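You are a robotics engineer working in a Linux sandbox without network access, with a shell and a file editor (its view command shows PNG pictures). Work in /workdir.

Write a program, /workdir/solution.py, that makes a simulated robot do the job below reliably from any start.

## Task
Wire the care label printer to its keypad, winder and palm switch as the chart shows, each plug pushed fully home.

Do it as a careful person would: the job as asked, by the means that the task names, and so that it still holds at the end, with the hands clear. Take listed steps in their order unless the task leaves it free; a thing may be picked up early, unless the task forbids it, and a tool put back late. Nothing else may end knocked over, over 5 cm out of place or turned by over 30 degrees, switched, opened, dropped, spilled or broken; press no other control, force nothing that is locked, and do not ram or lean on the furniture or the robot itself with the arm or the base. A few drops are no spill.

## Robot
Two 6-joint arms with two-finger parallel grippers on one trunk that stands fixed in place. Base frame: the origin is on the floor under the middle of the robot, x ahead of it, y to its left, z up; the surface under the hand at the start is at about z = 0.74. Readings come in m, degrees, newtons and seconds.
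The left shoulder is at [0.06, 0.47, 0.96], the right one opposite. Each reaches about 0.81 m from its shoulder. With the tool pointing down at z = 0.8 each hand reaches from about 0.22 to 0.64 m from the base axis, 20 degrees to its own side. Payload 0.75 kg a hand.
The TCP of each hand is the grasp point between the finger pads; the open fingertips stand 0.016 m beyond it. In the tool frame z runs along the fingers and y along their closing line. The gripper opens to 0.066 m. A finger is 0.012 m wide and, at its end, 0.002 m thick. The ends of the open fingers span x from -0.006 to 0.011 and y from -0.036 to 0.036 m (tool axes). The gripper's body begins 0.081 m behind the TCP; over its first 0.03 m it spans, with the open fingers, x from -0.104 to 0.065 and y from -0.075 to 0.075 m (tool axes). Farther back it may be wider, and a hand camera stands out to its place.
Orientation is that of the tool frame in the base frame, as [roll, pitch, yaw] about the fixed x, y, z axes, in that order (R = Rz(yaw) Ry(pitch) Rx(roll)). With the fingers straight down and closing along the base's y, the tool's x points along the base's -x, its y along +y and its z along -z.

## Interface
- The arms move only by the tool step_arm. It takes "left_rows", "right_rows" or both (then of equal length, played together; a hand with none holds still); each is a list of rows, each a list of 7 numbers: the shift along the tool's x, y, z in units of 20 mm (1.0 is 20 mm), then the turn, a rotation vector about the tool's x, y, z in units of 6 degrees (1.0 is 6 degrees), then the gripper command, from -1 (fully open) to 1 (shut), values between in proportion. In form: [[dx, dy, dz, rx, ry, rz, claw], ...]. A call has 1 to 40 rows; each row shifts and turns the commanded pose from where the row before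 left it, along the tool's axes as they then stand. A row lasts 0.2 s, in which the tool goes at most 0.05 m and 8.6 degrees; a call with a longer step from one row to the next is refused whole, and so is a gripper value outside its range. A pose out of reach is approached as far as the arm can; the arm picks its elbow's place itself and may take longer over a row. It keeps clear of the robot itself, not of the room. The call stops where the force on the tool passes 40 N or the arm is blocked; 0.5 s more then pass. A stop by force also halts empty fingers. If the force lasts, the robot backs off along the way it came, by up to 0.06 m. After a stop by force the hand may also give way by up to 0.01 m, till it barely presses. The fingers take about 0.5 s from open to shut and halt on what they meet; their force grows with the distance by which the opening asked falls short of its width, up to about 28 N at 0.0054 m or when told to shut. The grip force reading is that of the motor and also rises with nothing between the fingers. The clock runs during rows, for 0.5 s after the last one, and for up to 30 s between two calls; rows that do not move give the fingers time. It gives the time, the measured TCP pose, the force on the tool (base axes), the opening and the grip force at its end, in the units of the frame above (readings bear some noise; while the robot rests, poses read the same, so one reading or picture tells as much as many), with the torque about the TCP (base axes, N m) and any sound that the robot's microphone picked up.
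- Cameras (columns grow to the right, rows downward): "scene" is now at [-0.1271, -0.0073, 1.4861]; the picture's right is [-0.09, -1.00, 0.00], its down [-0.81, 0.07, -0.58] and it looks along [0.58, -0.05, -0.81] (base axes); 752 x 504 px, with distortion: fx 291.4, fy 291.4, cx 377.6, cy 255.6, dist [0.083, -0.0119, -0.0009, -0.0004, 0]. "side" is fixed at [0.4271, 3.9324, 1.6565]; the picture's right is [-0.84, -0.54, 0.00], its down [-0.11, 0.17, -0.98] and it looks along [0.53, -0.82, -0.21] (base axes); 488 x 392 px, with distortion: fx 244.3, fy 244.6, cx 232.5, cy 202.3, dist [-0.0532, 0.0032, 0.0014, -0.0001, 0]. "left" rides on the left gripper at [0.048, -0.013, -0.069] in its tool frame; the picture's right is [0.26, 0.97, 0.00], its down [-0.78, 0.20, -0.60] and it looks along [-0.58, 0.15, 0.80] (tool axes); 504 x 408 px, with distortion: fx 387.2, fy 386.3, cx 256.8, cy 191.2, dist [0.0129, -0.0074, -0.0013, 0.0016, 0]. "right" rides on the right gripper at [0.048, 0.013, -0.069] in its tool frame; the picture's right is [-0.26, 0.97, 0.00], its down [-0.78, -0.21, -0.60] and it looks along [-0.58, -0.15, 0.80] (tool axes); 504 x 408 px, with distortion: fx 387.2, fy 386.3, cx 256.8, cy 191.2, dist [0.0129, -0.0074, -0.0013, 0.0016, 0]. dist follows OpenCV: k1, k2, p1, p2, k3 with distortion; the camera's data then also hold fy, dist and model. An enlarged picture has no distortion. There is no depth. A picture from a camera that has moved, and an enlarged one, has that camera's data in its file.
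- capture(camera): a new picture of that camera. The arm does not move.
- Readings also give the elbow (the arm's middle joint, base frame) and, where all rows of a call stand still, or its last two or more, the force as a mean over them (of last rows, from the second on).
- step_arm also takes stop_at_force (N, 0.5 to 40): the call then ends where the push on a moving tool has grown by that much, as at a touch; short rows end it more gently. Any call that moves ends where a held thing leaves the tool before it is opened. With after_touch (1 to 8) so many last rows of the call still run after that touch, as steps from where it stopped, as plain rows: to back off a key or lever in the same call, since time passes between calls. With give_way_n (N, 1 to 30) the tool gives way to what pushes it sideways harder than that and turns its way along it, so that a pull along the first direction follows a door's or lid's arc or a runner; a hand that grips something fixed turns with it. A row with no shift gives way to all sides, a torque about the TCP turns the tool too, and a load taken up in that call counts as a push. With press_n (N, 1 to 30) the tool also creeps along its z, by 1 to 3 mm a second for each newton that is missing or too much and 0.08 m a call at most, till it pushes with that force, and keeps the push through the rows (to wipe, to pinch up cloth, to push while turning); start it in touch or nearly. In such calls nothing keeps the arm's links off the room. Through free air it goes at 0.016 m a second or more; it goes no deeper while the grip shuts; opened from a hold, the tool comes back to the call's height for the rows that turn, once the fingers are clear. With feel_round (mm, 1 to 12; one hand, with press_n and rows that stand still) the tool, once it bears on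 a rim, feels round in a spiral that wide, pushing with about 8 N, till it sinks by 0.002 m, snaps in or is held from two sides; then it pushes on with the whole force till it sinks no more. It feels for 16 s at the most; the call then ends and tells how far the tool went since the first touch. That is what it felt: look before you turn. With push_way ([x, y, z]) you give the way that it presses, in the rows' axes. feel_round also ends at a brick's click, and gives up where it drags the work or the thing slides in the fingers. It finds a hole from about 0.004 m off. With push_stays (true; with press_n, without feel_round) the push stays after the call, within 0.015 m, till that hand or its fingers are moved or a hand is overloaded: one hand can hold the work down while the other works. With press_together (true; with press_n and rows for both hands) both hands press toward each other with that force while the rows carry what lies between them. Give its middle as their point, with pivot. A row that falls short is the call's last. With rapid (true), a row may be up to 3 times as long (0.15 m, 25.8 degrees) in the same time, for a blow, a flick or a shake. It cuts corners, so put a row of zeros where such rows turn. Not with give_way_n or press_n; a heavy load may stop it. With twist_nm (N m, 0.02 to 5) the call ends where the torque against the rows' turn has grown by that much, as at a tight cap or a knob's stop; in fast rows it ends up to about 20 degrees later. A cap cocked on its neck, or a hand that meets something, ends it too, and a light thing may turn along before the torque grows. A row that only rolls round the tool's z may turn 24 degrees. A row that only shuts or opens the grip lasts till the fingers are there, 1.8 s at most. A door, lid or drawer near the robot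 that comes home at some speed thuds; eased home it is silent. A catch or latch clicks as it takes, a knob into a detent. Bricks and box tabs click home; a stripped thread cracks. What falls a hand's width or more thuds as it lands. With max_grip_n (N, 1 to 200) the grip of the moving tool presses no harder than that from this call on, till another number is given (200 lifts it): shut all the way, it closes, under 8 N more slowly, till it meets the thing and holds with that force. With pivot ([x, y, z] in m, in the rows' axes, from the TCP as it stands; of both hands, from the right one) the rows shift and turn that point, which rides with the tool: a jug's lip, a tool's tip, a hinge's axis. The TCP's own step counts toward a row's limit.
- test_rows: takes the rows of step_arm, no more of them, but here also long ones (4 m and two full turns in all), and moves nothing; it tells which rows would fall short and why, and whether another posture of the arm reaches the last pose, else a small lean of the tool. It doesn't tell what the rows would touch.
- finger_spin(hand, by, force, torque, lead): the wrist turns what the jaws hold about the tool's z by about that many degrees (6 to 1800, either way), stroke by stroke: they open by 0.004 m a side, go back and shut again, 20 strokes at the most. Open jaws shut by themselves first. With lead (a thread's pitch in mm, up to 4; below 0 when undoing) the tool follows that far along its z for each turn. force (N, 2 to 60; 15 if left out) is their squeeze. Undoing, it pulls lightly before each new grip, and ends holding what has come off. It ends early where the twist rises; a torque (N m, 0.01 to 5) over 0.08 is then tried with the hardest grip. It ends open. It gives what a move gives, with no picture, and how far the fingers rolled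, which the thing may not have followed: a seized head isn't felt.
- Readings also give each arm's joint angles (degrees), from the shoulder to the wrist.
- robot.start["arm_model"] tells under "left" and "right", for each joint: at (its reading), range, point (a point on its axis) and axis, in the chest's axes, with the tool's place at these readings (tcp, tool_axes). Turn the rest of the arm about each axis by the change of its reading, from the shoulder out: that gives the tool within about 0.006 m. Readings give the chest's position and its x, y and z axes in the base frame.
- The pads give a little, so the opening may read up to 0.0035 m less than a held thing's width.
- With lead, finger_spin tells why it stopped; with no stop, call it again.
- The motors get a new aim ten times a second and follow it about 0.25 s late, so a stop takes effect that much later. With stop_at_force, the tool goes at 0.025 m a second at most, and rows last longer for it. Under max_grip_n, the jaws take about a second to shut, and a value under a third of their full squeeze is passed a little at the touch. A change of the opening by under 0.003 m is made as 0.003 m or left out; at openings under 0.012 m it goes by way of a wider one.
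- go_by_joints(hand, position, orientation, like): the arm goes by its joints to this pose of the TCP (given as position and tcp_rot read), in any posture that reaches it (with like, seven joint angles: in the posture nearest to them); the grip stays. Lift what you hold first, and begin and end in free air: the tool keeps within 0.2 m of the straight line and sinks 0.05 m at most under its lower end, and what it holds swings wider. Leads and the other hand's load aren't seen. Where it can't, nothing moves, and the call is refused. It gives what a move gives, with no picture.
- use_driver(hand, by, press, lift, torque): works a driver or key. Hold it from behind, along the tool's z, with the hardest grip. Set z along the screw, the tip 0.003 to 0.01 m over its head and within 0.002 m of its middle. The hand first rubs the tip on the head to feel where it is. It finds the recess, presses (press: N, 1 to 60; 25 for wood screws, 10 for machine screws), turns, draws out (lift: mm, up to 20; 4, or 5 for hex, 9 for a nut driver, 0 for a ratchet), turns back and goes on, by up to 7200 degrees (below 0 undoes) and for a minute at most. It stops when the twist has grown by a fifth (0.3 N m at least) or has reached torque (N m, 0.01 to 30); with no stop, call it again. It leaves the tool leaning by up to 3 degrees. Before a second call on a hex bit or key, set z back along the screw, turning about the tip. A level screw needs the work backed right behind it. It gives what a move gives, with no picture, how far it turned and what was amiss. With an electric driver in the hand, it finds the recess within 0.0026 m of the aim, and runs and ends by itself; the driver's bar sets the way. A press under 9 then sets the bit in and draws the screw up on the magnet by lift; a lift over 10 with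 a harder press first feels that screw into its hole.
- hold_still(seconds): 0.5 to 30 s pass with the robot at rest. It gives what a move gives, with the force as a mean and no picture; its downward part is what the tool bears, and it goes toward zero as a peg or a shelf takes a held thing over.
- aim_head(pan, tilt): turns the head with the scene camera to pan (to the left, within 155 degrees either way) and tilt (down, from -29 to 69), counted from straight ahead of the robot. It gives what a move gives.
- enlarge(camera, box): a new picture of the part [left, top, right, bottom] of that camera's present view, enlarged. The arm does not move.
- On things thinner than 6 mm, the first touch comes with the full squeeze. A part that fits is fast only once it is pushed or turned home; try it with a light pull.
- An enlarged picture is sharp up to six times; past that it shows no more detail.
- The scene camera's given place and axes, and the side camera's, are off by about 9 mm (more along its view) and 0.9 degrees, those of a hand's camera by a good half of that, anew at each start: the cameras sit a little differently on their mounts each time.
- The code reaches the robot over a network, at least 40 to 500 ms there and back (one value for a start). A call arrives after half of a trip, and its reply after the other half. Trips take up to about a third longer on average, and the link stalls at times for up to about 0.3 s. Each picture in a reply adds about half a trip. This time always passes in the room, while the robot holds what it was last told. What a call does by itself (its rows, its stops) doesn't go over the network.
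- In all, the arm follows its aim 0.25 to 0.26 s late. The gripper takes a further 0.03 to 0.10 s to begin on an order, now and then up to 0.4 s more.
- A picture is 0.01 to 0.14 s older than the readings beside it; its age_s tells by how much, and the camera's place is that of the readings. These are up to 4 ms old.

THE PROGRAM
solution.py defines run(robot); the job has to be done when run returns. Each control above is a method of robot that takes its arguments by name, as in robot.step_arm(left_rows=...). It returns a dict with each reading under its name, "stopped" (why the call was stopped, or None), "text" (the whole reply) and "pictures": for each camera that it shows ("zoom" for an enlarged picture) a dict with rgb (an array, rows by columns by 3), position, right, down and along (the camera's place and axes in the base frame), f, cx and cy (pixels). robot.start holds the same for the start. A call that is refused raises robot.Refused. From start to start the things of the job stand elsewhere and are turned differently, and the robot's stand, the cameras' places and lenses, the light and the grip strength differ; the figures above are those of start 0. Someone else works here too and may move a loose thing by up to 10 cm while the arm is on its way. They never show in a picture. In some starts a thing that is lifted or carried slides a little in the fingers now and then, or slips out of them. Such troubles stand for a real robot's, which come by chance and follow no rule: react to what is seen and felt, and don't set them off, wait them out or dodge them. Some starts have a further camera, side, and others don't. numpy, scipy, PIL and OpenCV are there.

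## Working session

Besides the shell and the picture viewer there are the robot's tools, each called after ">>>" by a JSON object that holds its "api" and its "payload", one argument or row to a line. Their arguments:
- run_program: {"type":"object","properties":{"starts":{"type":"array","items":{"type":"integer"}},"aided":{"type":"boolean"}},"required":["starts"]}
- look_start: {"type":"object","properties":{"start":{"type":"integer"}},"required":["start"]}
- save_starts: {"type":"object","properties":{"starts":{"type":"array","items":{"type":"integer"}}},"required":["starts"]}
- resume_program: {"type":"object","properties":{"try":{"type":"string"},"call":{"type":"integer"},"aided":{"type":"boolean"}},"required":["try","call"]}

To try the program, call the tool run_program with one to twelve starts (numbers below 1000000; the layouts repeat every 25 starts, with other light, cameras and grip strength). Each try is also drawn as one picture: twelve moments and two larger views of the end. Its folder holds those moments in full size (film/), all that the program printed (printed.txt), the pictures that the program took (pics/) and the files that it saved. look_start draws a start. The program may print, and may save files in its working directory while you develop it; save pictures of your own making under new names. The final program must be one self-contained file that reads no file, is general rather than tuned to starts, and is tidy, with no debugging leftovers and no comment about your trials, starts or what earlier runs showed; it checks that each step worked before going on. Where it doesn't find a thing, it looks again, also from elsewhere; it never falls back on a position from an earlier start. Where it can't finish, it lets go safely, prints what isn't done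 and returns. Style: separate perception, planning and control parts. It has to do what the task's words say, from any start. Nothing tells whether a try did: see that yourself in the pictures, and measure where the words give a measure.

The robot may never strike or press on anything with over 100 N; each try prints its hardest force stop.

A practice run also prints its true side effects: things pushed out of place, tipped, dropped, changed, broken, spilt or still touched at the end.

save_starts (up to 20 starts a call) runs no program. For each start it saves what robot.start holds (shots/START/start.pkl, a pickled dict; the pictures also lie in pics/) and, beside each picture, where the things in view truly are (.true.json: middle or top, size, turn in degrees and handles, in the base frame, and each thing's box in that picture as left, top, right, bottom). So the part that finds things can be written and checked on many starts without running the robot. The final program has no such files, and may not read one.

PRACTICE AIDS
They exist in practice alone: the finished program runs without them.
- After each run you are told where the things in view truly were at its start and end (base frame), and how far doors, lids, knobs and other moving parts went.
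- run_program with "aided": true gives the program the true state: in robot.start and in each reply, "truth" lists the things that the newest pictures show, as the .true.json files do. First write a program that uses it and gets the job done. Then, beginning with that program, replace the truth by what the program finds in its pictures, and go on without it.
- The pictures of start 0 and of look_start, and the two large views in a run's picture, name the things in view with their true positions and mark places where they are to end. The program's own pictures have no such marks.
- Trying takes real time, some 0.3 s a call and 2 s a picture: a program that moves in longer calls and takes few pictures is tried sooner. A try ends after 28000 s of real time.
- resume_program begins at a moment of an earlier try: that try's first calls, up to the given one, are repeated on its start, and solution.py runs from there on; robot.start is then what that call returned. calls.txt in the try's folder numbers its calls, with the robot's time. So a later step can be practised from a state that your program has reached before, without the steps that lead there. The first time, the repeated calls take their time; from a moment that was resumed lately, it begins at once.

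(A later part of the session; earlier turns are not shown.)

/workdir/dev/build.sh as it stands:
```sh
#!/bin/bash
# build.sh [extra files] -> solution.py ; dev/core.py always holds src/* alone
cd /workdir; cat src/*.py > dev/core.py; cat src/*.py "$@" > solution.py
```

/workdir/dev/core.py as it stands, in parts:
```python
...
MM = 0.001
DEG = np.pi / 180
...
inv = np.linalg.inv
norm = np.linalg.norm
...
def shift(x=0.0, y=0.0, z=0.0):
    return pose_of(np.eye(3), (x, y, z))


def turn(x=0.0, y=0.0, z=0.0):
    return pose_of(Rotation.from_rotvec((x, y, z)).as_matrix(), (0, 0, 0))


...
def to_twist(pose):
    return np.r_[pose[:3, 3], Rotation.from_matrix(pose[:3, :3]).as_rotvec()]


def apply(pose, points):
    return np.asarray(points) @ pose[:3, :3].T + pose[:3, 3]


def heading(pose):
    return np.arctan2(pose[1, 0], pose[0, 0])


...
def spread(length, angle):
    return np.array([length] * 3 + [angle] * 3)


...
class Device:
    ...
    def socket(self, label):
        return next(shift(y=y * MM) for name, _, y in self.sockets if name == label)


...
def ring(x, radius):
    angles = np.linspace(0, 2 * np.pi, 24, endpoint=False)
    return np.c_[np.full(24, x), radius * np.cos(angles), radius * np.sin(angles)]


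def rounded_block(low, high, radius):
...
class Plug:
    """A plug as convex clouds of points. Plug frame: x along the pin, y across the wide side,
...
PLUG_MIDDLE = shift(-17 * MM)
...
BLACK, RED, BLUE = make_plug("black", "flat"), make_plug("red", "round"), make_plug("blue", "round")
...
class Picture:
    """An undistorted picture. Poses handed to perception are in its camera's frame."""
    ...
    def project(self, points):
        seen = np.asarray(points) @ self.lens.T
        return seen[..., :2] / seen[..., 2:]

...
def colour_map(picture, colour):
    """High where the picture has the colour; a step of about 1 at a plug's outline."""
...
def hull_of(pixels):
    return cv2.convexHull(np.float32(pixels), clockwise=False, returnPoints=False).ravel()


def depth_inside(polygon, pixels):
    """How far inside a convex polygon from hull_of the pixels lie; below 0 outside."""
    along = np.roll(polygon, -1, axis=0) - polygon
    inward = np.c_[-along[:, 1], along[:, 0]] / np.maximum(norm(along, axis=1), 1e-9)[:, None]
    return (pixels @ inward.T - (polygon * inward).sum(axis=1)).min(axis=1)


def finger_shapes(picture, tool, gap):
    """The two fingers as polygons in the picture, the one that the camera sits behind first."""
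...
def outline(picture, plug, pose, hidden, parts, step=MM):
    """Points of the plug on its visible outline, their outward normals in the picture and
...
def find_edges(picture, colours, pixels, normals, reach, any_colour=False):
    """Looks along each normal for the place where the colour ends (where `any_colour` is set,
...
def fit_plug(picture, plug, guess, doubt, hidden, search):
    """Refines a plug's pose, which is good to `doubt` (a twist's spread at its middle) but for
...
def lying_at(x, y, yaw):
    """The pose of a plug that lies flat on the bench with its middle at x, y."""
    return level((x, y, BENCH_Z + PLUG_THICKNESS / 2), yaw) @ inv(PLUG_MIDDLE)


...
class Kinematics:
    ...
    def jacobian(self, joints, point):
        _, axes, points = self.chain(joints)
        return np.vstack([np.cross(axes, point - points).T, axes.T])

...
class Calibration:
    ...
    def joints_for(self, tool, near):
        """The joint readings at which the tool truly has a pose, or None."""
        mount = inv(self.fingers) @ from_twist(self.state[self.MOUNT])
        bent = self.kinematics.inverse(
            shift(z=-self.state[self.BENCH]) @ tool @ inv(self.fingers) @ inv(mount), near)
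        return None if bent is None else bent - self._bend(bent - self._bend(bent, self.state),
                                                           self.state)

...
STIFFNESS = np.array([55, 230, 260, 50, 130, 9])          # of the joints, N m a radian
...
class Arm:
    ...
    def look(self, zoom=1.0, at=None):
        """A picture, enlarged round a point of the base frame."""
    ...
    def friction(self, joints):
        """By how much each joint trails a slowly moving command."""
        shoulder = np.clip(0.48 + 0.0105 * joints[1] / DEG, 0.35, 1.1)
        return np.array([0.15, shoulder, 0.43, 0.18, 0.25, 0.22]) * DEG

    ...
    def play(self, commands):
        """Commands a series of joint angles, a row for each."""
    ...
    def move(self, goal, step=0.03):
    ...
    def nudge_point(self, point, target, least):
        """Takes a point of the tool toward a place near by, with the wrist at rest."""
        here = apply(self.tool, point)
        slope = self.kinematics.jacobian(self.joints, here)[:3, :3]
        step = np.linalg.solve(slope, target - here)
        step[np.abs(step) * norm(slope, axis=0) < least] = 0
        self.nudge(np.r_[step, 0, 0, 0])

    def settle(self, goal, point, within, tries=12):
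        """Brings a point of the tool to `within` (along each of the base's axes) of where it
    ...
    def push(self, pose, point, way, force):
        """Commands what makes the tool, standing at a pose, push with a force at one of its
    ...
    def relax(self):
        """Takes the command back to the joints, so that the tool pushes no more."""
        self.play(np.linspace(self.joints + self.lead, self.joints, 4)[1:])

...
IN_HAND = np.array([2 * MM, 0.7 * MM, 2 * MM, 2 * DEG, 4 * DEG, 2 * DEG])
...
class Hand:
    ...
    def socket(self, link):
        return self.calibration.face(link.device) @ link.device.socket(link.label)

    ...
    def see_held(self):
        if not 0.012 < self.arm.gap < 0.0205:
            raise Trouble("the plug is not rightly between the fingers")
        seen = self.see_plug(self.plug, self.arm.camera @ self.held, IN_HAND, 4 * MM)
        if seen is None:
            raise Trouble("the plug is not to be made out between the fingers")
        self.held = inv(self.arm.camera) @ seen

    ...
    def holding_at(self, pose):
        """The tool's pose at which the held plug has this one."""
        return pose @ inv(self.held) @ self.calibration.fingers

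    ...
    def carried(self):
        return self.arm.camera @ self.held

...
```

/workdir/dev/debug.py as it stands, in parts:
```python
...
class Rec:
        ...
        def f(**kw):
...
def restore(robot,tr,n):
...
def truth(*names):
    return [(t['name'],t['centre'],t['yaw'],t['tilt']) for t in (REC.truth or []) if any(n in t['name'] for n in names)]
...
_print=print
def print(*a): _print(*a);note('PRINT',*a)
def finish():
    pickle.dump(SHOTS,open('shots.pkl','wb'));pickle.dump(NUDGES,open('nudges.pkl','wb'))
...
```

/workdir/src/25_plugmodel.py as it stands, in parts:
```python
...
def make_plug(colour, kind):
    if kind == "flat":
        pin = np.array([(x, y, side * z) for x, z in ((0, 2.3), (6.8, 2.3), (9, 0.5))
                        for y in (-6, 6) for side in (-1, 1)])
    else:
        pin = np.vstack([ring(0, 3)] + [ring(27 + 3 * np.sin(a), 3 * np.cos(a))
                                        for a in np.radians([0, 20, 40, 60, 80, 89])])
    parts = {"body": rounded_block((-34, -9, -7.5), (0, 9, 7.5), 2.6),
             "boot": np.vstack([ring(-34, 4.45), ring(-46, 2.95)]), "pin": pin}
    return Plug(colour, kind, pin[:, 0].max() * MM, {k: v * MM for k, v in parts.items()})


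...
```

View /workdir/v/a.png

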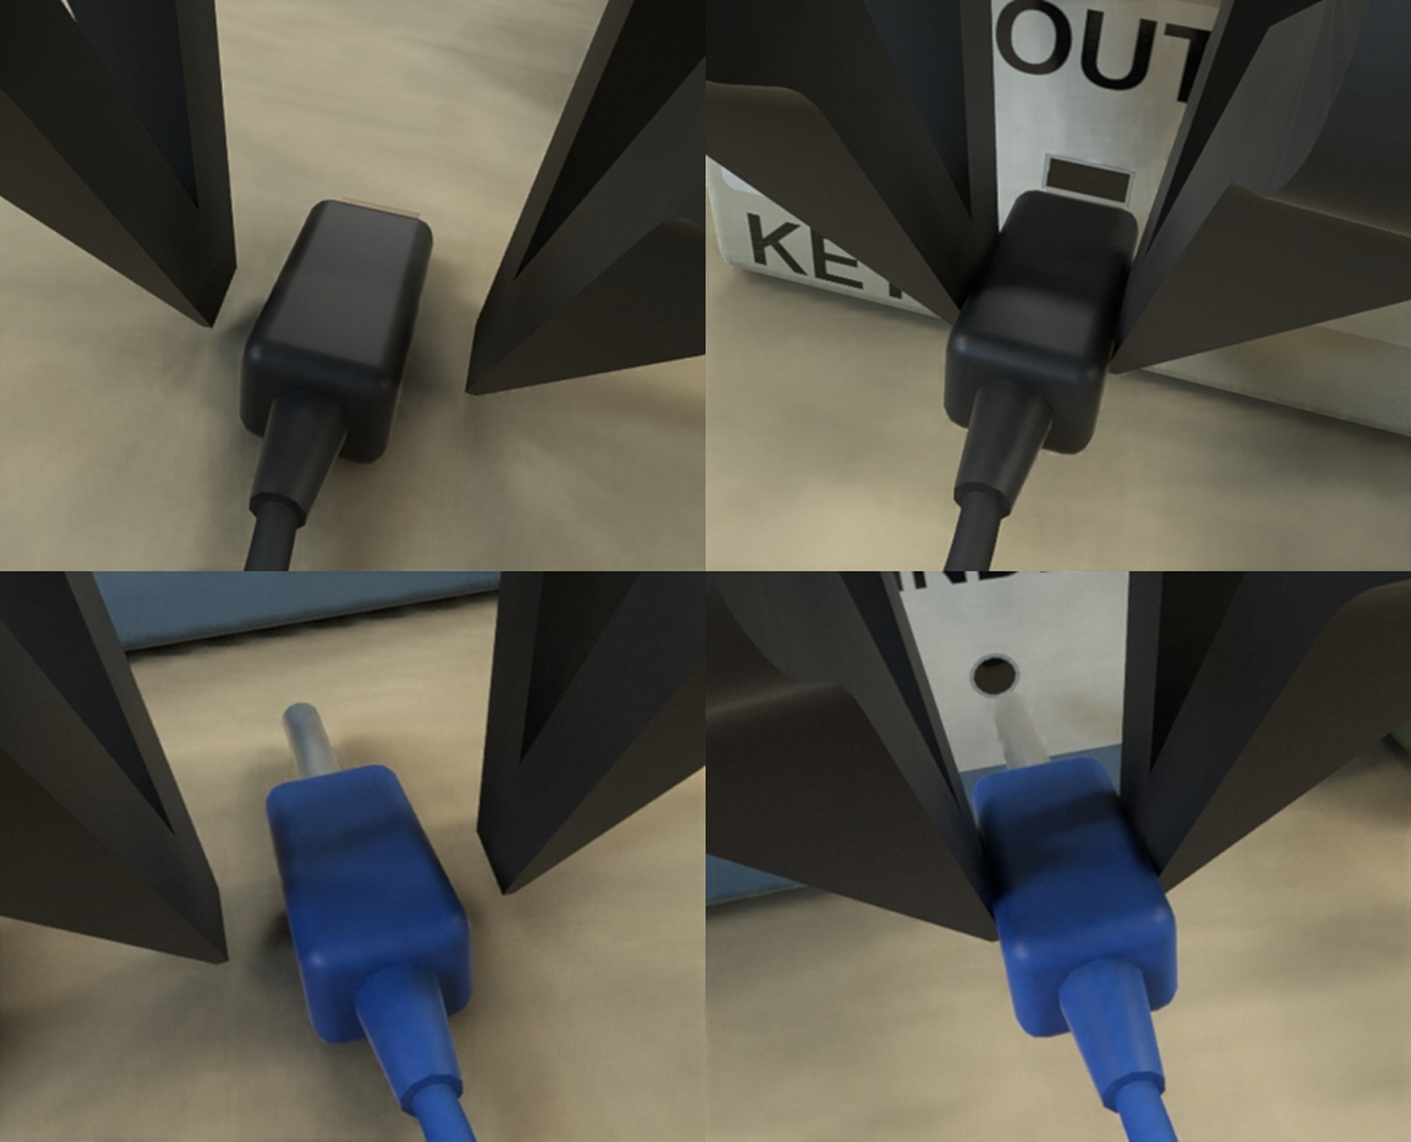

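```bash
cd /workdir && cat > dev/plugcal2.py <<'EOF'
import pickle,sys,cv2,numpy as np
sys.path.insert(0,'dev')
from core import *
np.set_printoptions(precision=2, suppress=True, linewidth=220)
PL={p.colour:p for p in (BLACK,RED,BLUE)}
def pic(s): return Picture(dict(rgb=s['rgb'],f=s['f'],cx=s['cx'],cy=s['cy']))
S=[s for r in sys.argv[1:] for s in pickle.load(open(f'runs/{r}/shots.pkl','rb')) if s['tag']=='plug' and s['share']>.9 and not s['held'] and (s['camera']@s['pose'])[2,3]<.755]
print(len(S))
D=[]
for s in S:
    P=pic(s);pl=PL[s['colour']];hid=finger_shapes(P,s['fingers'],s['gap']);col=colour_map(P,pl.colour);E={}
    for part in ('body','boot','pin'):
        pts,nr,pin=outline(P,pl,s['pose'],hid,(part,),.5*MM)
        if len(pts)==0: E[part]=np.zeros((0,2));continue
        px=P.project(apply(s['pose'],pts));f,cl=find_edges(P,col,px,nr,4,pin)
        if part=='boot': cl&=pts[:,0]>-.0452
        E[part]=f[cl]
    w=s['camera']@s['pose'];D.append((s,P,pl,E,np.r_[(w@PLUG_MIDDLE)[:2,3],heading(w)]))
names='r L r0 r1 rp bias W T'.split();p0=np.array([2.6,34,4.45,2.95,3,0,18,15.]);
def model(p,pl):
    r,L,r0,r1,rp,b,W,T=p
    return dict(body=rounded_block((-L,-W/2,-T/2),(0,W/2,T/2),r)*MM,boot=np.vstack([ring(-L,r0),ring(-46,r1)])*MM,pin=pl.parts['pin']*(1,rp/3,rp/3) if pl.kind=='round' else pl.parts['pin'])
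def res(x,free,detail=False):
    p=p0.copy();p[free]=x[:len(free)];o=[];M={k:model(p,PL[k]) for k in PL}
    for k,(s,P,pl,E,xy) in enumerate(D):
        d=x[len(free)+3*k:][:3];pose=inv(s['camera'])@lying_at(xy[0]+d[0]*MM,xy[1]+d[1]*MM,xy[2]+d[2]*DEG)
        for part in E:
            if len(E[part])==0: continue
            px=P.project(apply(pose,M[pl.colour][part]));e=depth_inside(px[hull_of(px)],E[part])-p[5]
            o.append(e*(.5 if part=='pin' else 1))
    return np.concatenate(o)
for free in ([],[0],[0,1,2,3,4],[0,1,2,3,4,5],[0,1,2,3,4,6,7]):
    x=np.r_[p0[free],np.zeros(3*len(D))]
    r=least_squares(res,x,args=(free,),loss='soft_l1',f_scale=.4,diff_step=None,max_nfev=12)
    print({names[i]:round(float(v),2) for i,v in zip(free,r.x)},round(r.cost,1),np.median(abs(r.fun)))
EOF
time python3 dev/plugcal2.py 014_start1
```

```text
15
{} 964.4 0.6280059573978178
{'r': 3.27} 453.3 0.35491679957270605
{'r': 3.48, 'L': 34.45, 'r0': 4.41, 'r1': 2.94, 'rp': 2.91} 417.8 0.31933154215617776
{'r': 3.23, 'L': 34.32, 'r0': 4.48, 'r1': 2.98, 'rp': 3.02, 'bias': 0.42} 375.7 0.30015259716995496
{'r': 3.02, 'L': 34.29, 'r0': 4.42, 'r1': 2.93, 'rp': 2.91, 'W': 17.84, 'T': 14.49} 360.7 0.28538214790930283
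real	0m9.017s
user	0m13.855s
sys	0m0.108s
```

```bash
cd /workdir && cat > dev/plugcal3.py <<'EOF'
import pickle,sys,cv2,numpy as np
sys.path.insert(0,'dev')
from core import *
np.set_printoptions(precision=2, suppress=True, linewidth=220)
def pic(s): return Picture(dict(rgb=s['rgb'],f=s['f'],cx=s['cx'],cy=s['cy']))
S=[s for r in sys.argv[1:] for s in pickle.load(open(f'runs/{r}/shots.pkl','rb')) if s['tag']=='plug' and s['share']>.8 and s['truth']]
def mk(pl,r,L,W,T):
    parts=dict(pl.parts);parts['body']=rounded_block((-L,-W/2,-T/2),(0,W/2,T/2),r)*MM;parts['boot']=np.vstack([ring(-L,4.45),ring(-46,2.95)])*MM
    return Plug(pl.colour,pl.kind,pl.pin_length,parts)
for par in ((2.6,34,18,15),(3.3,34,18,15),(3.25,34.2,17.8,14.8),(3.02,34.3,17.84,14.5)):
    PL={p.colour:mk(p,*par) for p in (BLACK,RED,BLUE)};R={}
    for s in S:
        P=pic(s);pl=PL[s['colour']];hid=finger_shapes(P,s['fingers'],s['gap']+(MM if s['held'] else 0));pose=s['pose']
        for _ in range(2): pose,sh=fit_plug(P,pl,pose,IN_HAND,hid,2*MM)
        w=s['camera']@pose;e=Rotation.from_matrix(w[:3,:3]).as_euler('xyz',degrees=True);c=apply(w,((pl.pin_length-.046)/2,0,0))
        t=min([t for t in s['truth'] if t['name']==s['colour']+' plug'],key=lambda t:norm(np.array(t['centre'])-c))
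        if not s['held'] and c[2]<.755: v=[(c[2]-.7475)*1000,e[1],e[0],sh]
        else: v=[(c[2]-t['centre'][2])*1000,e[1]-90+t['tilt'],e[0],sh]
        R.setdefault((pl.kind,s['held']),[]).append(v)
    print(par)
    for k,v in R.items(): print('  ',k,len(v),np.mean(v,0),np.std(v,0))
EOF
time python3 dev/plugcal3.py 014_start1
```

```text
(2.6, 34, 18, 15)
   ('flat', False) 7 [-1.96 -1.82  0.22  0.97] [0.7  1.2  0.67 0.04]
   ('flat', True) 14 [-1.37 -1.92 -0.1   0.92] [0.66 1.02 0.48 0.02]
   ('round', False) 9 [-1.59 -1.37  0.67  0.98] [0.38 0.17 1.03 0.02]
   ('round', True) 12 [-1.11 -1.5   0.33  0.92] [0.38 0.42 0.41 0.01]
(3.3, 34, 18, 15)
   ('flat', False) 7 [-0.44 -0.84  0.02  0.97] [0.39 1.2  0.71 0.04]
   ('flat', True) 14 [-0.12 -1.32 -0.34  0.93] [0.53 0.81 0.39 0.01]
   ('round', False) 9 [-0.34 -0.45  0.3   0.98] [0.43 0.22 0.56 0.02]
   ('round', True) 12 [ 0.09 -0.74 -0.44  0.93] [0.38 0.46 0.56 0.01]
(3.25, 34.2, 17.8, 14.8)
   ('flat', False) 7 [ 0.24 -0.26  0.04  0.97] [0.55 1.13 0.66 0.04]
   ('flat', True) 14 [ 0.28 -0.78 -0.25  0.93] [0.54 0.79 0.33 0.01]
   ('round', False) 9 [ 0.21 -0.03  0.51  0.98] [0.34 0.21 0.76 0.02]
   ('round', True) 12 [ 0.31 -0.44 -0.08  0.92] [0.39 0.4  0.49 0.01]
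(3.02, 34.3, 17.84, 14.5)
   ('flat', False) 7 [-0.2  -0.51  0.09  0.97] [0.54 1.17 0.67 0.04]
   ('flat', True) 14 [-0.08 -1.27 -0.05  0.93] [0.51 0.71 0.34 0.02]
   ('round', False) 9 [-0.15 -0.22  0.59  0.98] [0.32 0.21 0.76 0.02]
   ('round', True) 12 [ 0.09 -0.62 -0.06  0.92] [0.39 0.46 0.52 0.01]
real	0m9.511s
user	0m9.514s
sys	0m0.056s
```

```bash
cd /workdir && python3 - <<'EOF'
import pickle,numpy as np
np.set_printoptions(precision=2, suppress=True, linewidth=220,sign=' ')
N=pickle.load(open('runs/014_start1/nudges.pkl','rb'));D=np.pi/180
last=0
for n,side,q0,lead,step,cmd,q1 in N:
    if n>188 and n<290: continue
    if n-last>3: print('--',side,q0/D)
    last=n
    print(n,' | '.join(f'{lead[j]/D:5.2f} want{step[j]/D:5.2f} got{(q1-q0)[j]/D:5.2f} l{(cmd-q1)[j]/D:5.2f}' for j in (0,1,2)),'W' if abs(step[3:]).max()>0 else '')
EOF
```

```text
-- left [ 46.31  34.72 102.87 -30.66  32.44  80.8 ]
53 -0.17 want 0.00 got-0.05 l-0.11 |  0.85 want 0.32 got 0.33 l 0.84 |  0.59 want 0.20 got 0.19 l 0.59 
-- left [ 47.78  43.4   76.72 -18.18  45.21  53.62]
66 -0.02 want-0.55 got-0.61 l-0.07 |  0.64 want 0.95 got 1.06 l 0.63 | -0.43 want-2.43 got-2.27 l-0.59 W
67 -0.07 want-0.03 got-0.03 l-0.12 |  0.63 want-0.14 got 0.03 l-0.93 | -0.59 want-0.13 got-0.56 l-0.15 
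68 -0.12 want-0.34 got-0.26 l-0.20 | -0.93 want 0.56 got 0.67 l 0.65 | -0.15 want-0.93 got-0.99 l-0.29 
69 -0.20 want-0.15 got-0.01 l-0.35 |  0.65 want-0.09 got 0.03 l-0.88 | -0.29 want-0.05 got-0.15 l-0.24 
70 -0.35 want-0.15 got 0.02 l-0.52 | -0.88 want-0.04 got-0.05 l-0.88 | -0.24 want-0.08 got 0.03 l-0.46 
71 -0.52 want 0.31 got 0.05 l 0.38 | -0.88 want-0.75 got-0.47 l-1.16 | -0.46 want 1.20 got 1.46 l 0.08 
73  0.38 want-0.08 got-0.00 l-0.19 | -1.16 want 1.27 got 1.20 l 0.82 |  0.08 want-3.88 got-3.39 l-0.83 W
74 -0.19 want-0.21 got-0.24 l-0.16 |  0.82 want 0.07 got 0.27 l 0.62 | -0.83 want-0.45 got-0.88 l-0.40 
75 -0.16 want-0.33 got-0.32 l-0.17 |  0.62 want 0.55 got 0.50 l 0.82 | -0.40 want-1.00 got-0.83 l-0.57 
-- right [ 51.84  54.86  61.57 -10.91  47.61  35.67]
104 -0.31 want-0.09 got-0.12 l-0.28 |  0.93 want 0.34 got 0.54 l 0.73 |  0.26 want-0.42 got-1.51 l 0.74 
105 -0.28 want 0.00 got-0.06 l-0.22 |  0.73 want-0.19 got 0.05 l-1.09 |  0.74 want 1.02 got 0.48 l 1.29 
106 -0.22 want 0.10 got 0.23 l-0.01 | -1.09 want-0.21 got-0.29 l-1.00 |  1.29 want 0.51 got 0.80 l 1.00 
-- right [ 46.09  47.94  66.78 -13.06  54.54  50.61]
119 -0.14 want-0.40 got-0.35 l-0.18 |  1.18 want 0.75 got 0.91 l 1.01 | -0.43 want-1.16 got-1.46 l-0.12 
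120 -0.18 want-0.38 got-0.22 l-0.33 |  1.01 want 0.57 got 0.45 l 1.14 | -0.12 want-1.06 got-1.03 l-0.38 
121 -0.33 want-0.14 got 0.00 l-0.47 |  1.14 want 0.21 got 0.04 l 1.30 | -0.38 want-0.21 got 0.06 l-0.65 
122 -0.47 want-0.16 got-0.03 l-0.59 |  1.30 want 0.11 got 0.07 l 1.34 | -0.65 want-0.15 got-0.13 l-0.67 
123 -0.59 want 0.32 got 0.28 l 0.16 |  1.34 want-0.79 got-1.00 l-0.59 | -0.67 want 1.43 got 1.46 l 0.31 
125  0.16 want 0.28 got 0.45 l-0.01 | -0.59 want-0.60 got-0.46 l-0.93 |  0.31 want 1.97 got 1.38 l 0.93 W
126 -0.01 want-0.14 got 0.01 l-0.26 | -0.93 want 0.00 got-0.33 l-0.61 |  0.93 want 0.34 got 0.79 l 0.48 
127 -0.26 want-0.21 got-0.22 l-0.26 | -0.61 want 0.02 got-0.06 l 0.87 |  0.48 want 0.17 got 0.22 l 0.43 
128 -0.26 want 0.02 got 0.10 l 0.05 |  0.87 want 0.10 got 0.06 l 0.91 |  0.43 want-0.07 got-0.55 l 0.14 
129  0.05 want-0.03 got-0.01 l-0.14 |  0.91 want 0.16 got 0.03 l 1.05 |  0.14 want 0.22 got 0.51 l 0.06 
130 -0.14 want-0.08 got-0.01 l-0.22 |  1.05 want-0.02 got-0.22 l-0.58 |  0.06 want 0.04 got-0.00 l 0.39 
131 -0.22 want-0.05 got-0.10 l-0.17 | -0.58 want 0.26 got-0.04 l 1.08 |  0.39 want-0.07 got-0.27 l-0.14 
132 -0.17 want 0.03 got 0.02 l 0.13 |  1.08 want 0.29 got 0.07 l 1.30 | -0.14 want 0.21 got 0.36 l 0.20 
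133  0.13 want 0.00 got 0.25 l-0.12 |  1.30 want 0.16 got 0.28 l 1.17 |  0.20 want 0.00 got 0.08 l 0.12 
134 -0.12 want-0.15 got-0.12 l-0.16 |  1.17 want-0.08 got-0.02 l-0.84 |  0.12 want-0.13 got-0.42 l-0.05 
135 -0.16 want-0.15 got-0.11 l-0.20 | -0.84 want-0.05 got-0.43 l-0.47 | -0.05 want 0.20 got 0.37 l 0.17 
136 -0.20 want-0.06 got-0.07 l-0.19 | -0.47 want 0.33 got-0.01 l 1.12 |  0.17 want-0.07 got-0.08 l-0.34 
137 -0.19 want-0.32 got-0.11 l-0.40 |  1.12 want 0.97 got 0.81 l 1.28 | -0.34 want-1.09 got-1.01 l-0.42 
138 -0.40 want-0.24 got 0.02 l-0.67 |  1.28 want 0.19 got 0.28 l 1.20 | -0.42 want-0.18 got-0.25 l-0.35 
139 -0.67 want-0.27 got-0.00 l-0.94 |  1.20 want-0.05 got 0.04 l-0.88 | -0.35 want 0.00 got-0.12 l-0.24 
140 -0.94 want 0.19 got 0.24 l 0.07 | -0.88 want-0.90 got-1.19 l-0.58 | -0.24 want 1.50 got 1.44 l 0.40 
142  0.07 want-0.02 got 0.04 l-0.18 | -0.58 want 0.54 got 0.12 l 1.20 |  0.40 want-0.26 got-0.34 l-0.27 
143 -0.18 want-0.07 got-0.02 l-0.23 |  1.20 want 0.40 got 0.49 l 1.11 | -0.27 want 0.13 got 0.05 l 0.42 
144 -0.23 want-0.07 got-0.09 l-0.21 |  1.11 want-0.06 got-0.14 l-0.71 |  0.42 want 0.00 got 0.08 l 0.34 
145 -0.21 want-0.32 got-0.08 l-0.45 | -0.71 want 0.67 got 0.23 l 1.22 |  0.34 want-1.12 got-0.95 l-0.51 
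146 -0.45 want-0.31 got 0.00 l-0.76 |  1.22 want 0.46 got 0.29 l 1.39 | -0.51 want-0.27 got-0.30 l-0.48 
147 -0.76 want-0.33 got-0.04 l-1.05 |  1.39 want 0.19 got 0.35 l 1.23 | -0.48 want-0.04 got-0.17 l-0.35 
148 -1.05 want 0.13 got 0.13 l 0.12 |  1.23 want-1.05 got-1.39 l-0.46 | -0.35 want 1.69 got 1.82 l 0.22 
150  0.12 want-0.09 got 0.06 l-0.27 | -0.46 want 0.44 got 0.06 l 1.16 |  0.22 want-0.21 got-0.29 l-0.27 
151 -0.27 want-0.13 got-0.20 l-0.20 |  1.16 want 0.38 got 0.53 l 1.01 | -0.27 want 0.08 got 0.06 l 0.36 
152 -0.20 want 0.02 got 0.05 l 0.09 |  1.01 want-0.13 got-0.01 l-0.91 |  0.36 want-0.07 got-0.55 l 0.14 
153  0.09 want 0.00 got 0.03 l 0.06 | -0.91 want-0.05 got-0.43 l-0.54 |  0.14 want 0.34 got 0.47 l 0.21 
154  0.06 want 0.00 got 0.01 l 0.05 | -0.54 want 0.27 got-0.09 l 1.14 |  0.21 want 0.14 got 0.17 l 0.31 
155  0.05 want 0.00 got 0.00 l 0.05 |  1.14 want 0.38 got 0.56 l 0.97 |  0.31 want-0.08 got-0.66 l 0.23 
156  0.05 want 0.02 got 0.08 l 0.06 |  0.97 want-0.06 got-0.01 l-0.83 |  0.23 want 0.32 got 0.00 l 0.66 
157  0.06 want-0.05 got-0.02 l-0.16 | -0.83 want 0.06 got-0.16 l 1.01 |  0.66 want 0.08 got 0.34 l 0.40 
158 -0.16 want-0.09 got 0.01 l-0.26 |  1.01 want 0.05 got 0.03 l 1.02 |  0.40 want 0.10 got 0.06 l 0.44 
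159 -0.26 want-0.07 got-0.13 l-0.20 |  1.02 want 0.00 got-0.03 l 1.05 |  0.44 want 0.06 got 0.08 l 0.42 
160 -0.20 want-0.33 got-0.12 l-0.41 |  1.05 want 0.62 got 0.70 l 0.96 |  0.42 want-1.02 got-1.21 l-0.15 
161 -0.41 want-0.21 got-0.05 l-0.57 |  0.96 want 0.00 got 0.11 l 0.85 | -0.15 want 0.00 got-0.27 l 0.12 
162 -0.57 want-0.21 got-0.01 l-0.77 |  0.85 want-0.04 got-0.05 l-0.78 |  0.12 want 0.05 got 0.10 l 0.29 
163 -0.77 want 0.26 got 0.34 l 0.03 | -0.78 want-0.89 got-1.07 l-0.61 |  0.29 want 1.55 got 1.39 l 0.50 
165  0.03 want 0.00 got 0.05 l-0.02 | -0.61 want 0.58 got 0.26 l 1.10 |  0.50 want-0.36 got-0.65 l-0.05 
166 -0.02 want-0.30 got-0.21 l-0.21 |  1.10 want 0.52 got 0.38 l 1.24 | -0.05 want-0.40 got-0.51 l-0.23 W
167 -0.21 want-0.10 got-0.13 l-0.19 |  1.24 want 0.11 got 0.34 l 1.01 | -0.23 want 0.19 got 0.23 l 0.31 
168 -0.19 want 0.04 got 0.05 l 0.11 |  1.01 want-0.09 got-0.06 l-0.81 |  0.31 want-0.36 got-0.68 l-0.03 
169  0.11 want-0.09 got-0.05 l-0.16 | -0.81 want 0.00 got-0.09 l-0.72 | -0.03 want 0.23 got-0.13 l 0.70 
170 -0.16 want-0.04 got 0.01 l-0.20 | -0.72 want 0.00 got-0.14 l-0.59 |  0.70 want 0.50 got 0.69 l 0.52 
171 -0.20 want-0.05 got-0.07 l-0.18 | -0.59 want 0.06 got 0.06 l 0.79 |  0.52 want 0.04 got 0.04 l 0.51 
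172 -0.18 want 0.05 got 0.13 l 0.04 |  0.79 want 0.13 got-0.07 l 0.99 |  0.51 want-0.30 got-0.38 l-0.26 
173  0.04 want-0.05 got-0.01 l-0.16 |  0.99 want 0.20 got 0.05 l 1.14 | -0.26 want 0.10 got-0.08 l 0.53 
174 -0.16 want-0.07 got-0.01 l-0.23 |  1.14 want 0.07 got 0.00 l 1.21 |  0.53 want 0.34 got 0.43 l 0.44 
175 -0.23 want-0.03 got-0.01 l-0.25 |  1.21 want 0.00 got-0.02 l 1.22 |  0.44 want 0.07 got 0.22 l 0.28 
176 -0.25 want-0.38 got-0.23 l-0.39 |  1.22 want 0.62 got 0.78 l 1.07 |  0.28 want-1.19 got-1.51 l-0.03 
177 -0.39 want-0.10 got-0.05 l-0.44 |  1.07 want 0.10 got 0.11 l 1.06 | -0.03 want-0.25 got-0.25 l-0.34 
178 -0.44 want-0.12 got-0.03 l-0.53 |  1.06 want 0.05 got-0.02 l 1.13 | -0.34 want-0.19 got 0.04 l-0.57 
179 -0.53 want 0.36 got 0.41 l 0.07 |  1.13 want-0.82 got-0.92 l-0.69 | -0.57 want 1.36 got 1.14 l 0.56 
181  0.07 want-0.34 got-0.15 l-0.31 | -0.69 want-0.02 got-0.11 l-0.70 |  0.56 want 0.52 got 0.51 l 0.58 
182 -0.31 want-0.15 got-0.20 l-0.25 | -0.70 want 0.09 got-0.01 l 0.89 |  0.58 want 0.02 got 0.29 l 0.31 
183 -0.25 want 0.05 got 0.04 l 0.13 |  0.89 want 0.05 got-0.03 l 0.97 |  0.31 want-0.15 got-0.28 l-0.21 
184  0.13 want-0.03 got 0.00 l-0.15 |  0.97 want 0.03 got 0.02 l 0.98 | -0.21 want 0.21 got 0.01 l 0.54 
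185 -0.15 want-0.02 got 0.01 l-0.19 |  0.98 want 0.02 got 0.01 l 0.99 |  0.54 want 0.20 got 0.22 l 0.51 
186 -0.19 want-0.32 got-0.19 l-0.32 |  0.99 want 0.67 got 0.68 l 0.99 |  0.51 want-1.19 got-1.33 l-0.20 
187 -0.32 want-0.14 got-0.01 l-0.44 |  0.99 want 0.12 got 0.18 l 0.93 | -0.20 want-0.15 got-0.39 l-0.10 
-- right [ 16.27  25.7  119.96  -4.26  18.77  11.37]
295 -0.12 want 0.25 got 0.10 l 0.26 |  0.75 want 0.47 got 0.44 l 0.77 | -0.21 want 0.14 got 0.06 l 0.43 
296  0.26 want 0.09 got 0.23 l 0.12 |  0.77 want 0.00 got 0.12 l 0.65 |  0.43 want 0.24 got 0.28 l 0.39 
297  0.12 want-0.14 got-0.05 l-0.21 |  0.65 want-0.14 got 0.04 l-0.78 |  0.39 want 0.00 got-0.03 l 0.43 
298 -0.21 want-0.13 got-0.24 l-0.10 | -0.78 want-0.14 got-0.38 l-0.54 |  0.43 want-0.15 got-0.18 l-0.32 
299 -0.10 want 0.17 got 0.13 l 0.15 | -0.54 want 0.23 got 0.14 l 0.69 | -0.32 want 0.10 got-0.12 l 0.56 
300  0.15 want 0.00 got 0.02 l 0.14 |  0.69 want 0.09 got 0.05 l 0.73 |  0.56 want 0.23 got 0.38 l 0.40 
-- right [ 12.13  21.55 117.02  -5.56  28.55  17.04]
313 -0.28 want-0.24 got-0.47 l-0.05 |  0.66 want 0.62 got 0.75 l 0.53 | -0.38 want-1.10 got-1.22 l-0.26 
314 -0.05 want 0.15 got 0.11 l 0.16 |  0.53 want-0.11 got-0.00 l-0.67 | -0.26 want 0.00 got-0.08 l-0.18 
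315  0.16 want 0.09 got 0.21 l 0.04 | -0.67 want-0.09 got-0.06 l-0.70 | -0.18 want 0.07 got 0.14 l 0.27 
316  0.04 want-0.15 got-0.22 l-0.05 | -0.70 want-0.06 got-0.03 l-0.73 |  0.27 want 0.03 got-0.02 l 0.39 
317 -0.05 want-0.15 got-0.17 l-0.10 | -0.73 want 0.61 got 0.45 l 0.73 |  0.39 want-0.99 got-0.88 l-0.46 
-- right [ 36.32  35.25  91.3  -10.8   37.48  32.49]
363  0.05 want-0.14 got-0.25 l-0.01 |  0.94 want 0.57 got 0.45 l 1.05 | -0.43 want-0.48 got-0.33 l-0.58 
364 -0.01 want 0.11 got-0.01 l 0.24 |  1.05 want 0.11 got 0.27 l 0.89 | -0.58 want-0.14 got-0.31 l-0.42 
365  0.24 want 0.10 got 0.18 l 0.16 |  0.89 want-0.16 got-0.01 l-0.84 | -0.42 want 0.16 got 0.02 l 0.48 
366  0.16 want-0.03 got-0.13 l-0.01 | -0.84 want-0.09 got-0.13 l-0.80 |  0.48 want-0.03 got-0.06 l-0.32 
367 -0.01 want-0.16 got-0.04 l-0.23 | -0.80 want 0.69 got 0.52 l 0.86 | -0.32 want-1.07 got-0.95 l-0.47 
```

```bash
cd /workdir && sed -i 's/rounded_block((-34, -9, -7.5), (0, 9, 7.5), 2.6)/rounded_block((-34.2, -8.9, -7.4), (0, 8.9, 7.4), 3.25)/; s/ring(-34, 4.45)/ring(-34.2, 4.45)/' src/25_plugmodel.py && cat > dev/exp7.py <<'EOF'
def tipat(hand,socket): return to_twist(inv(socket)@hand.carried@shift(hand.plug.pin_length))/spread(MM,DEG)
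def run(robot):
    job,hand,link=restore(robot,'014_start1',118);socket=hand.socket(link);arm=hand.arm;tip=hand.plug.pin_length
    for dy,dz in ((0,0),(1,0),(-1,0),(0,1.5),(0,-1.5),(1.5,1),(-1.5,-1),(0,0),(0,0),(0,0)):
        point=apply(inv(hand.calibration.fingers)@hand.held,(tip,0,0))
        arm.move(hand.holding_at(socket@shift(-tip-.012)),.004)
        hand.see_held();hand.see_held()
        point=apply(inv(hand.calibration.fingers)@hand.held,(tip,0,0))
        s2=socket@shift(0,dy*MM,dz*MM)
        arm.move(hand.holding_at(s2@shift(-tip-.004)),.004)
        n=arm.settle(hand.holding_at(s2@shift(-tip-.002)),point,np.array([1.2,.8,.8])*MM)
        o=[tipat(hand,socket)[:3]]
        arm.nudge_point(point,apply(s2,(2*MM,0,0)),.2*MM);o.append(tipat(hand,socket)[:3])
        c=arm.joints+arm.lead
        arm.play([c+np.r_[0,0,0,0,0,4.5*DEG*np.sin(a)] for a in np.linspace(0,2*np.pi,17)[1:]]);o.append(tipat(hand,socket)[:3])
        for F in (2,4):
            depth=(inv(socket)@hand.carried)[0,3]
            arm.push(hand.holding_at(socket@shift(depth+1*MM)),(inv(hand.calibration.fingers)@hand.held@PLUG_MIDDLE)[:3,3],socket[:3,0],F);o.append(tipat(hand,socket)[:3])
        arm.look()
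        _print(dy,dz,n,*o,[t[3] for t in truth('black plug') if norm(np.array(t[1])-socket[:3,3])<.05])
        arm.relax()
    finish()
EOF
dev/build.sh dev/debug.py dev/exp7.py
```

```text
(no output)
```

>>> {"api": "resume_program", "payload": {
  "try": "014_start1",
  "call": 118,
  "aided": true
}}

```text
start 1: the program ran to its end; ended at 292 s after 114 calls; force stops 0; side effects: cl black b is still touched; picture: runs/016_start1/film.png
truly, at the start (base frame, m): black lead middle [0.351, 0.072, 0.743]; black plug middle [0.423, 0.178, 0.747], turned -80.0 degrees; black plug middle [0.455, -0.004, 0.747], turned -80.0 degrees; blue lead middle [0.358, -0.283, 0.743]; blue plug middle [0.441, -0.195, 0.747], turned -84.0 degrees; blue plug middle [0.457, -0.354, 0.747], turned -84.0 degrees; red lead middle [0.329, -0.295, 0.743]; red plug middle [0.434, -0.131, 0.747], turned -83.0 degrees; palm switch middle [0.454, -0.456, 0.77], turned -83.0 degrees; label winder middle [0.58, -0.387, 0.807], turned -88.0 degrees; label keypad middle [0.566, 0.081, 0.782], turned -96.0 degrees; care label printer middle [0.586, -0.145, 0.82], turned -85.0 degrees
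truly, at the end (base frame, m): black lead middle [0.413, 0.017, 0.772]; black plug middle [0.505, 0.108, 0.786], turned -94.0 degrees; black plug middle [0.493, -0.077, 0.785], turned -86.0 degrees; blue lead middle [0.358, -0.283, 0.743]; blue plug middle [0.441, -0.195, 0.747], turned -84.0 degrees; blue plug middle [0.457, -0.354, 0.747], turned -84.0 degrees; red lead middle [0.329, -0.295, 0.743]; red plug middle [0.434, -0.131, 0.747], turned -83.0 degrees; care label printer middle [0.586, -0.145, 0.82], turned -85.0 degrees; label keypad middle [0.585, 0.089, 0.782], turned -108.0 degrees; wiring chart middle [0.773, -0.18, 0.935], turned -89.0 degrees; label winder middle [0.58, -0.387, 0.807], turned -88.0 degrees; palm switch middle [0.454, -0.456, 0.77], turned -83.0 degrees
0 0 1 [-1.5  0.3 -0.4] [0.3 1.5 0.6] [0.9 1.4 0.6] [0.9 1.5 0.5] [1.1 1.4 0.5] [89]
1 0 1 [-1.7  1.4  0.1] [-0.1  4.   0.2] [-0.1  6.  -0.2] [-0.   5.5  0. ] [ 0.2  5.5 -0. ] [89]
-1 0 1 [-2.3 -1.  -0. ] [1.2 0.4 0.5] [2.1 0.8 0.5] [2.3 0.9 0.5] [2.5 0.8 0.3] [89]
0 1.5 1 [-2.5 -0.3  1.7] [0.6 0.3 0.6] [1.5 0.9 0.8] [1.6 1.  0.6] [1.8 0.9 0.7] [90]
0 -1.5 1 [-2.7 -0.2 -1.7] [ 0.3  1.2 -0.2] [ 1.8  0.7 -0.5] [ 1.8  0.8 -0.6] [ 2.   0.9 -0.5] [92]
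1.5 1 1 [-2.   2.1  0.8] [-0.3  2.9  1.4] [-0.3  5.9  0.8] [-0.2  4.6  0.5] [-0.1  3.8  0.6] [90]
-1.5 -1 5 [-2.  -1.2 -0.7] [0.8 0.8 0.4] [1.5 0.8 0.6] [1.4 0.7 0.7] [1.7 0.7 0.7] [90]
0 0 1 [-2.1 -0.7 -0. ] [0.2 1.7 0.6] [ 0.3  2.  -0.6] [ 0.5  1.7 -0.4] [ 2.   1.2 -0.3] [91]
0 0 1 [-2.8  0.6 -0.2] [0.2 1.4 0.6] [1.6 0.6 0.3] [1.7 0.6 0.3] [1.9 0.6 0.3] [90]
0 0 1 [-2.1  0.4 -0.1] [0.4 1.6 0.5] [0.7 1.4 0.3] [0.8 1.4 0.4] [0.9 1.5 0.5] [90]
```

```bash
cd /workdir && cat > dev/expc.py <<'EOF'
def tipat(hand,socket): return to_twist(inv(socket)@hand.carried@shift(hand.plug.pin_length))/spread(MM,DEG)
def drive(hand,socket,poses,F):
    arm=hand.arm;c=hand.calibration;q=arm.joints;cmds=[];lead=None
    Q=[]
    for pose in poses:
        q=c.joints_for(hand.holding_at(socket@pose),q);Q.append(q)
    J=arm.kinematics.jacobian(q,(socket@poses[-1]@PLUG_MIDDLE)[:3,3])
    load=J[:3].T@socket[:3,0]*F/STIFFNESS;fr=arm.friction(q)
    lead=np.sign(np.linalg.solve(J,np.r_[socket[:3,0],0,0,0]))*fr
    for a,b in zip(Q,Q[1:]):
        lead=np.clip(lead+30*(b-a),-fr,fr);cmds.append(b+load+lead)
    arm.play(cmds)
def wig(hand,socket,F,ahead,p,y,cycles=1,per=8):
    d=(inv(socket)@hand.carried)[0,3];n=cycles*per
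    drive(hand,socket,[shift(d+ahead*MM*k/n)@PLUG_MIDDLE@turn(0,p*DEG*np.sin(2*np.pi*k/per),y*DEG*np.sin(4*np.pi*k/per))@inv(PLUG_MIDDLE) for k in range(n+1)],F)
def rep(hand,link,socket,*tag):
    arm=hand.arm;arm.look()
    d=[t for t in truth(link.device.name)];p=[t for t in truth(link.plug.colour+' plug') if norm(np.array(t[1])-socket[:3,3])<.05]
    _print(*tag,'SNAP' if arm.snapped else '',tipat(hand,socket)[[0,1,2,4,5]],(socket[:3,:3].T@arm.force).round(),*[(*t[1],t[2]) for t in d],*[(t[1][0],t[3]) for t in p])
EOF
cat > dev/exp8.py <<'EOF'
def run(robot):
    job,hand,link=restore(robot,'014_start1',CALL);socket=hand.socket(link);arm=hand.arm
    F=2;ahead=3
    for _ in range(24):
        d=tipat(hand,socket)[0];wig(hand,socket,F,ahead,2,1);rep(hand,link,socket,F,round(ahead,1))
        if arm.snapped or F>16: break
        got=tipat(hand,socket)[0]-d
        if got<1.0: F+=1.5
        ahead=np.clip(got+.5,.5,4)
EOF
echo "CALL=240" > dev/p.py; dev/build.sh dev/debug.py dev/expc.py dev/exp8.py dev/p.py
```

```text
(no output)
```

>>> {"api": "resume_program", "payload": {
  "try": "014_start1",
  "call": 240,
  "aided": true
}}

```text
start 1: the program ran to its end; ended at 317 s after 32 calls; force stops 0; side effects: cl blue a is still touched; picture: runs/017_start1/film.png
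truly, at the start (base frame, m): black lead middle [0.351, 0.072, 0.743]; black plug middle [0.423, 0.178, 0.747], turned -80.0 degrees; black plug middle [0.455, -0.004, 0.747], turned -80.0 degrees; blue lead middle [0.358, -0.283, 0.743]; blue plug middle [0.441, -0.195, 0.747], turned -84.0 degrees; blue plug middle [0.457, -0.354, 0.747], turned -84.0 degrees; red lead middle [0.329, -0.295, 0.743]; red plug middle [0.434, -0.131, 0.747], turned -83.0 degrees; palm switch middle [0.454, -0.456, 0.77], turned -83.0 degrees; label winder middle [0.58, -0.387, 0.807], turned -88.0 degrees; label keypad middle [0.566, 0.081, 0.782], turned -96.0 degrees; care label printer middle [0.586, -0.145, 0.82], turned -85.0 degrees
truly, at the end (base frame, m): black lead middle [0.417, 0.017, 0.775]; black plug middle [0.505, 0.109, 0.786], turned -95.0 degrees; black plug middle [0.501, -0.077, 0.786], turned -86.0 degrees; blue lead middle [0.4, -0.29, 0.758]; blue plug middle [0.524, -0.226, 0.785], turned -84.0 degrees; blue plug middle [0.457, -0.354, 0.747], turned -79.0 degrees; red lead middle [0.329, -0.295, 0.743]; red plug middle [0.434, -0.131, 0.747], turned -83.0 degrees; care label printer middle [0.586, -0.145, 0.82], turned -85.0 degrees; label winder middle [0.58, -0.387, 0.807], turned -88.0 degrees; palm switch middle [0.454, -0.456, 0.77], turned -83.0 degrees; wiring chart middle [0.773, -0.18, 0.935], turned -89.0 degrees; label keypad middle [0.585, 0.089, 0.782], turned -108.0 degrees
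2 3  [ 6.9 -0.3  0.6  0.1  0.2] [-9. -3.  1.] (0.586, -0.145, 0.82, -85.0) (0.5, 87)
2 4.0  [11.2 -0.2  0.2  0.2  0.1] [-12.  -5.   1.] (0.586, -0.145, 0.82, -85.0) (0.504, 87)
2 4.0  [13.7 -0.2 -0.1  0.1 -0.2] [-15.  -7.   5.] (0.586, -0.145, 0.82, -85.0) (0.506, 87)
2 3.0  [15.6  0.1 -0.8  0.3  0. ] [-13.  -5.   2.] (0.586, -0.145, 0.82, -85.0) (0.509, 88)
2 2.4  [17.1 -0.2 -0.7  0.  -0. ] [-12.  -4.   2.] (0.586, -0.145, 0.82, -85.0) (0.51, 89)
2 2.1  [18.  -0.5 -1.1  0.   0. ] [-11.  -4.   1.] (0.586, -0.145, 0.82, -85.0) (0.511, 89)
3.5 1.4  [19.5 -0.5 -1.3  0.1  0.1] [-10.  -3.   4.] (0.586, -0.145, 0.82, -85.0) (0.512, 89)
3.5 2.0  [20.  -0.3 -1.8  0.2 -0.1] [-14.  -5.   2.] (0.586, -0.145, 0.82, -85.0) (0.513, 90)
5.0 1.0  [20.3 -0.5 -1.7  0.3  0.2] [-14.  -3.   0.] (0.586, -0.145, 0.82, -85.0) (0.513, 90)
6.5 0.8  [20.7 -0.5 -1.1  0.  -0. ] [-16.  -5.   1.] (0.586, -0.145, 0.82, -85.0) (0.513, 89)
8.0 0.9  [21.2 -0.4 -1.1  0.   0.1] [-18.  -3.   2.] (0.586, -0.145, 0.82, -85.0) (0.514, 89)
9.5 1.0  [21.8 -0.2 -0.9  0.   0.3] [-18.  -3.  -1.] (0.586, -0.145, 0.82, -85.0) (0.514, 89)
11.0 1.1  [22.9 -0.2 -0.8 -0.2  0.2] [-21.  -3.  -0.] (0.586, -0.145, 0.82, -85.0) (0.515, 89)
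11.0 1.6  [24.8 -0.1 -0.9 -0.2  0.1] [-20.  -3.   0.] (0.586, -0.145, 0.82, -85.0) (0.516, 89)
11.0 2.4  [28.3 -0.3 -1.   0.   0.1] [-21.  -3.  -0.] (0.586, -0.145, 0.82, -85.0) (0.52, 89)
11.0 4.0 SNAP [33.  -0.  -1.1 -0.2  0.3] [-19.  -4.  -1.] (0.586, -0.145, 0.82, -85.0) (0.524, 90)
```

```bash
cd /workdir && echo "CALL=75" > dev/p.py; dev/build.sh dev/debug.py dev/expc.py dev/exp8.py dev/p.py
```

```text
(no output)
```

>>> {"api": "resume_program", "payload": {
  "try": "014_start1",
  "call": 75,
  "aided": true
}}

```text
start 1: the program ran to its end; ended at 119 s after 18 calls; force stops 0; side effects: cl black a is still touched; picture: runs/018_start1/film.png
truly, at the start (base frame, m): black lead middle [0.351, 0.072, 0.743]; black plug middle [0.423, 0.178, 0.747], turned -80.0 degrees; black plug middle [0.455, -0.004, 0.747], turned -80.0 degrees; blue lead middle [0.358, -0.283, 0.743]; blue plug middle [0.441, -0.195, 0.747], turned -84.0 degrees; blue plug middle [0.457, -0.354, 0.747], turned -84.0 degrees; red lead middle [0.329, -0.295, 0.743]; red plug middle [0.434, -0.131, 0.747], turned -83.0 degrees; palm switch middle [0.454, -0.456, 0.77], turned -83.0 degrees; label winder middle [0.58, -0.387, 0.807], turned -88.0 degrees; label keypad middle [0.566, 0.081, 0.782], turned -96.0 degrees; care label printer middle [0.586, -0.145, 0.82], turned -85.0 degrees
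truly, at the end (base frame, m): black lead middle [0.379, 0.037, 0.758]; black plug middle [0.488, 0.09, 0.786], turned -96.0 degrees; black plug middle [0.454, -0.008, 0.747], turned -67.0 degrees; blue lead middle [0.358, -0.283, 0.743]; blue plug middle [0.441, -0.195, 0.747], turned -84.0 degrees; blue plug middle [0.457, -0.354, 0.747], turned -84.0 degrees; red lead middle [0.329, -0.295, 0.743]; red plug middle [0.434, -0.131, 0.747], turned -83.0 degrees; label keypad middle [0.567, 0.081, 0.782], turned -96.0 degrees; care label printer middle [0.586, -0.145, 0.82], turned -85.0 degrees; palm switch middle [0.454, -0.456, 0.77], turned -83.0 degrees; label winder middle [0.58, -0.387, 0.807], turned -88.0 degrees; wiring chart middle [0.773, -0.18, 0.935], turned -89.0 degrees
2 3  [ 3.8  0.  -0.5  0.3 -0.3] [-11.   7.   3.] (0.566, 0.081, 0.782, -96.0) (0.481, 86)
3.5 1.3  [ 4.2  0.3 -0.4  0.1 -0.4] [-13.   8.   4.] (0.566, 0.081, 0.782, -96.0) (0.481, 86)
5.0 0.9  [ 4.6  0.3 -0.7 -0.2 -0.4] [-15.   7.   4.] (0.566, 0.081, 0.782, -96.0) (0.481, 86)
6.5 0.9  [ 4.7  0.4 -0.8  0.  -0.5] [-16.   6.   1.] (0.566, 0.081, 0.782, -96.0) (0.482, 86)
8.0 0.6  [ 5.6  0.8 -0.5 -0.2 -0.5] [-17.   7.   1.] (0.566, 0.081, 0.782, -96.0) (0.482, 86)
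9.5 1.4  [ 6.1  0.8 -1.1  0.1 -0.4] [-21.   7.   2.] (0.566, 0.081, 0.782, -96.0) (0.483, 86)
11.0 1.0  [ 6.6  0.9 -1.1 -0.1 -0.6] [-23.   8.   2.] (0.566, 0.081, 0.782, -96.0) (0.483, 86)
12.5 1.0  [ 8.7  1.5 -1.1  0.  -0.4] [-23.   6.   2.] (0.566, 0.081, 0.782, -96.0) (0.485, 86)
12.5 2.6 SNAP [11.8  1.9 -1.5  0.  -0.9] [-23.   6.   2.] (0.567, 0.081, 0.782, -96.0) (0.488, 87)
```

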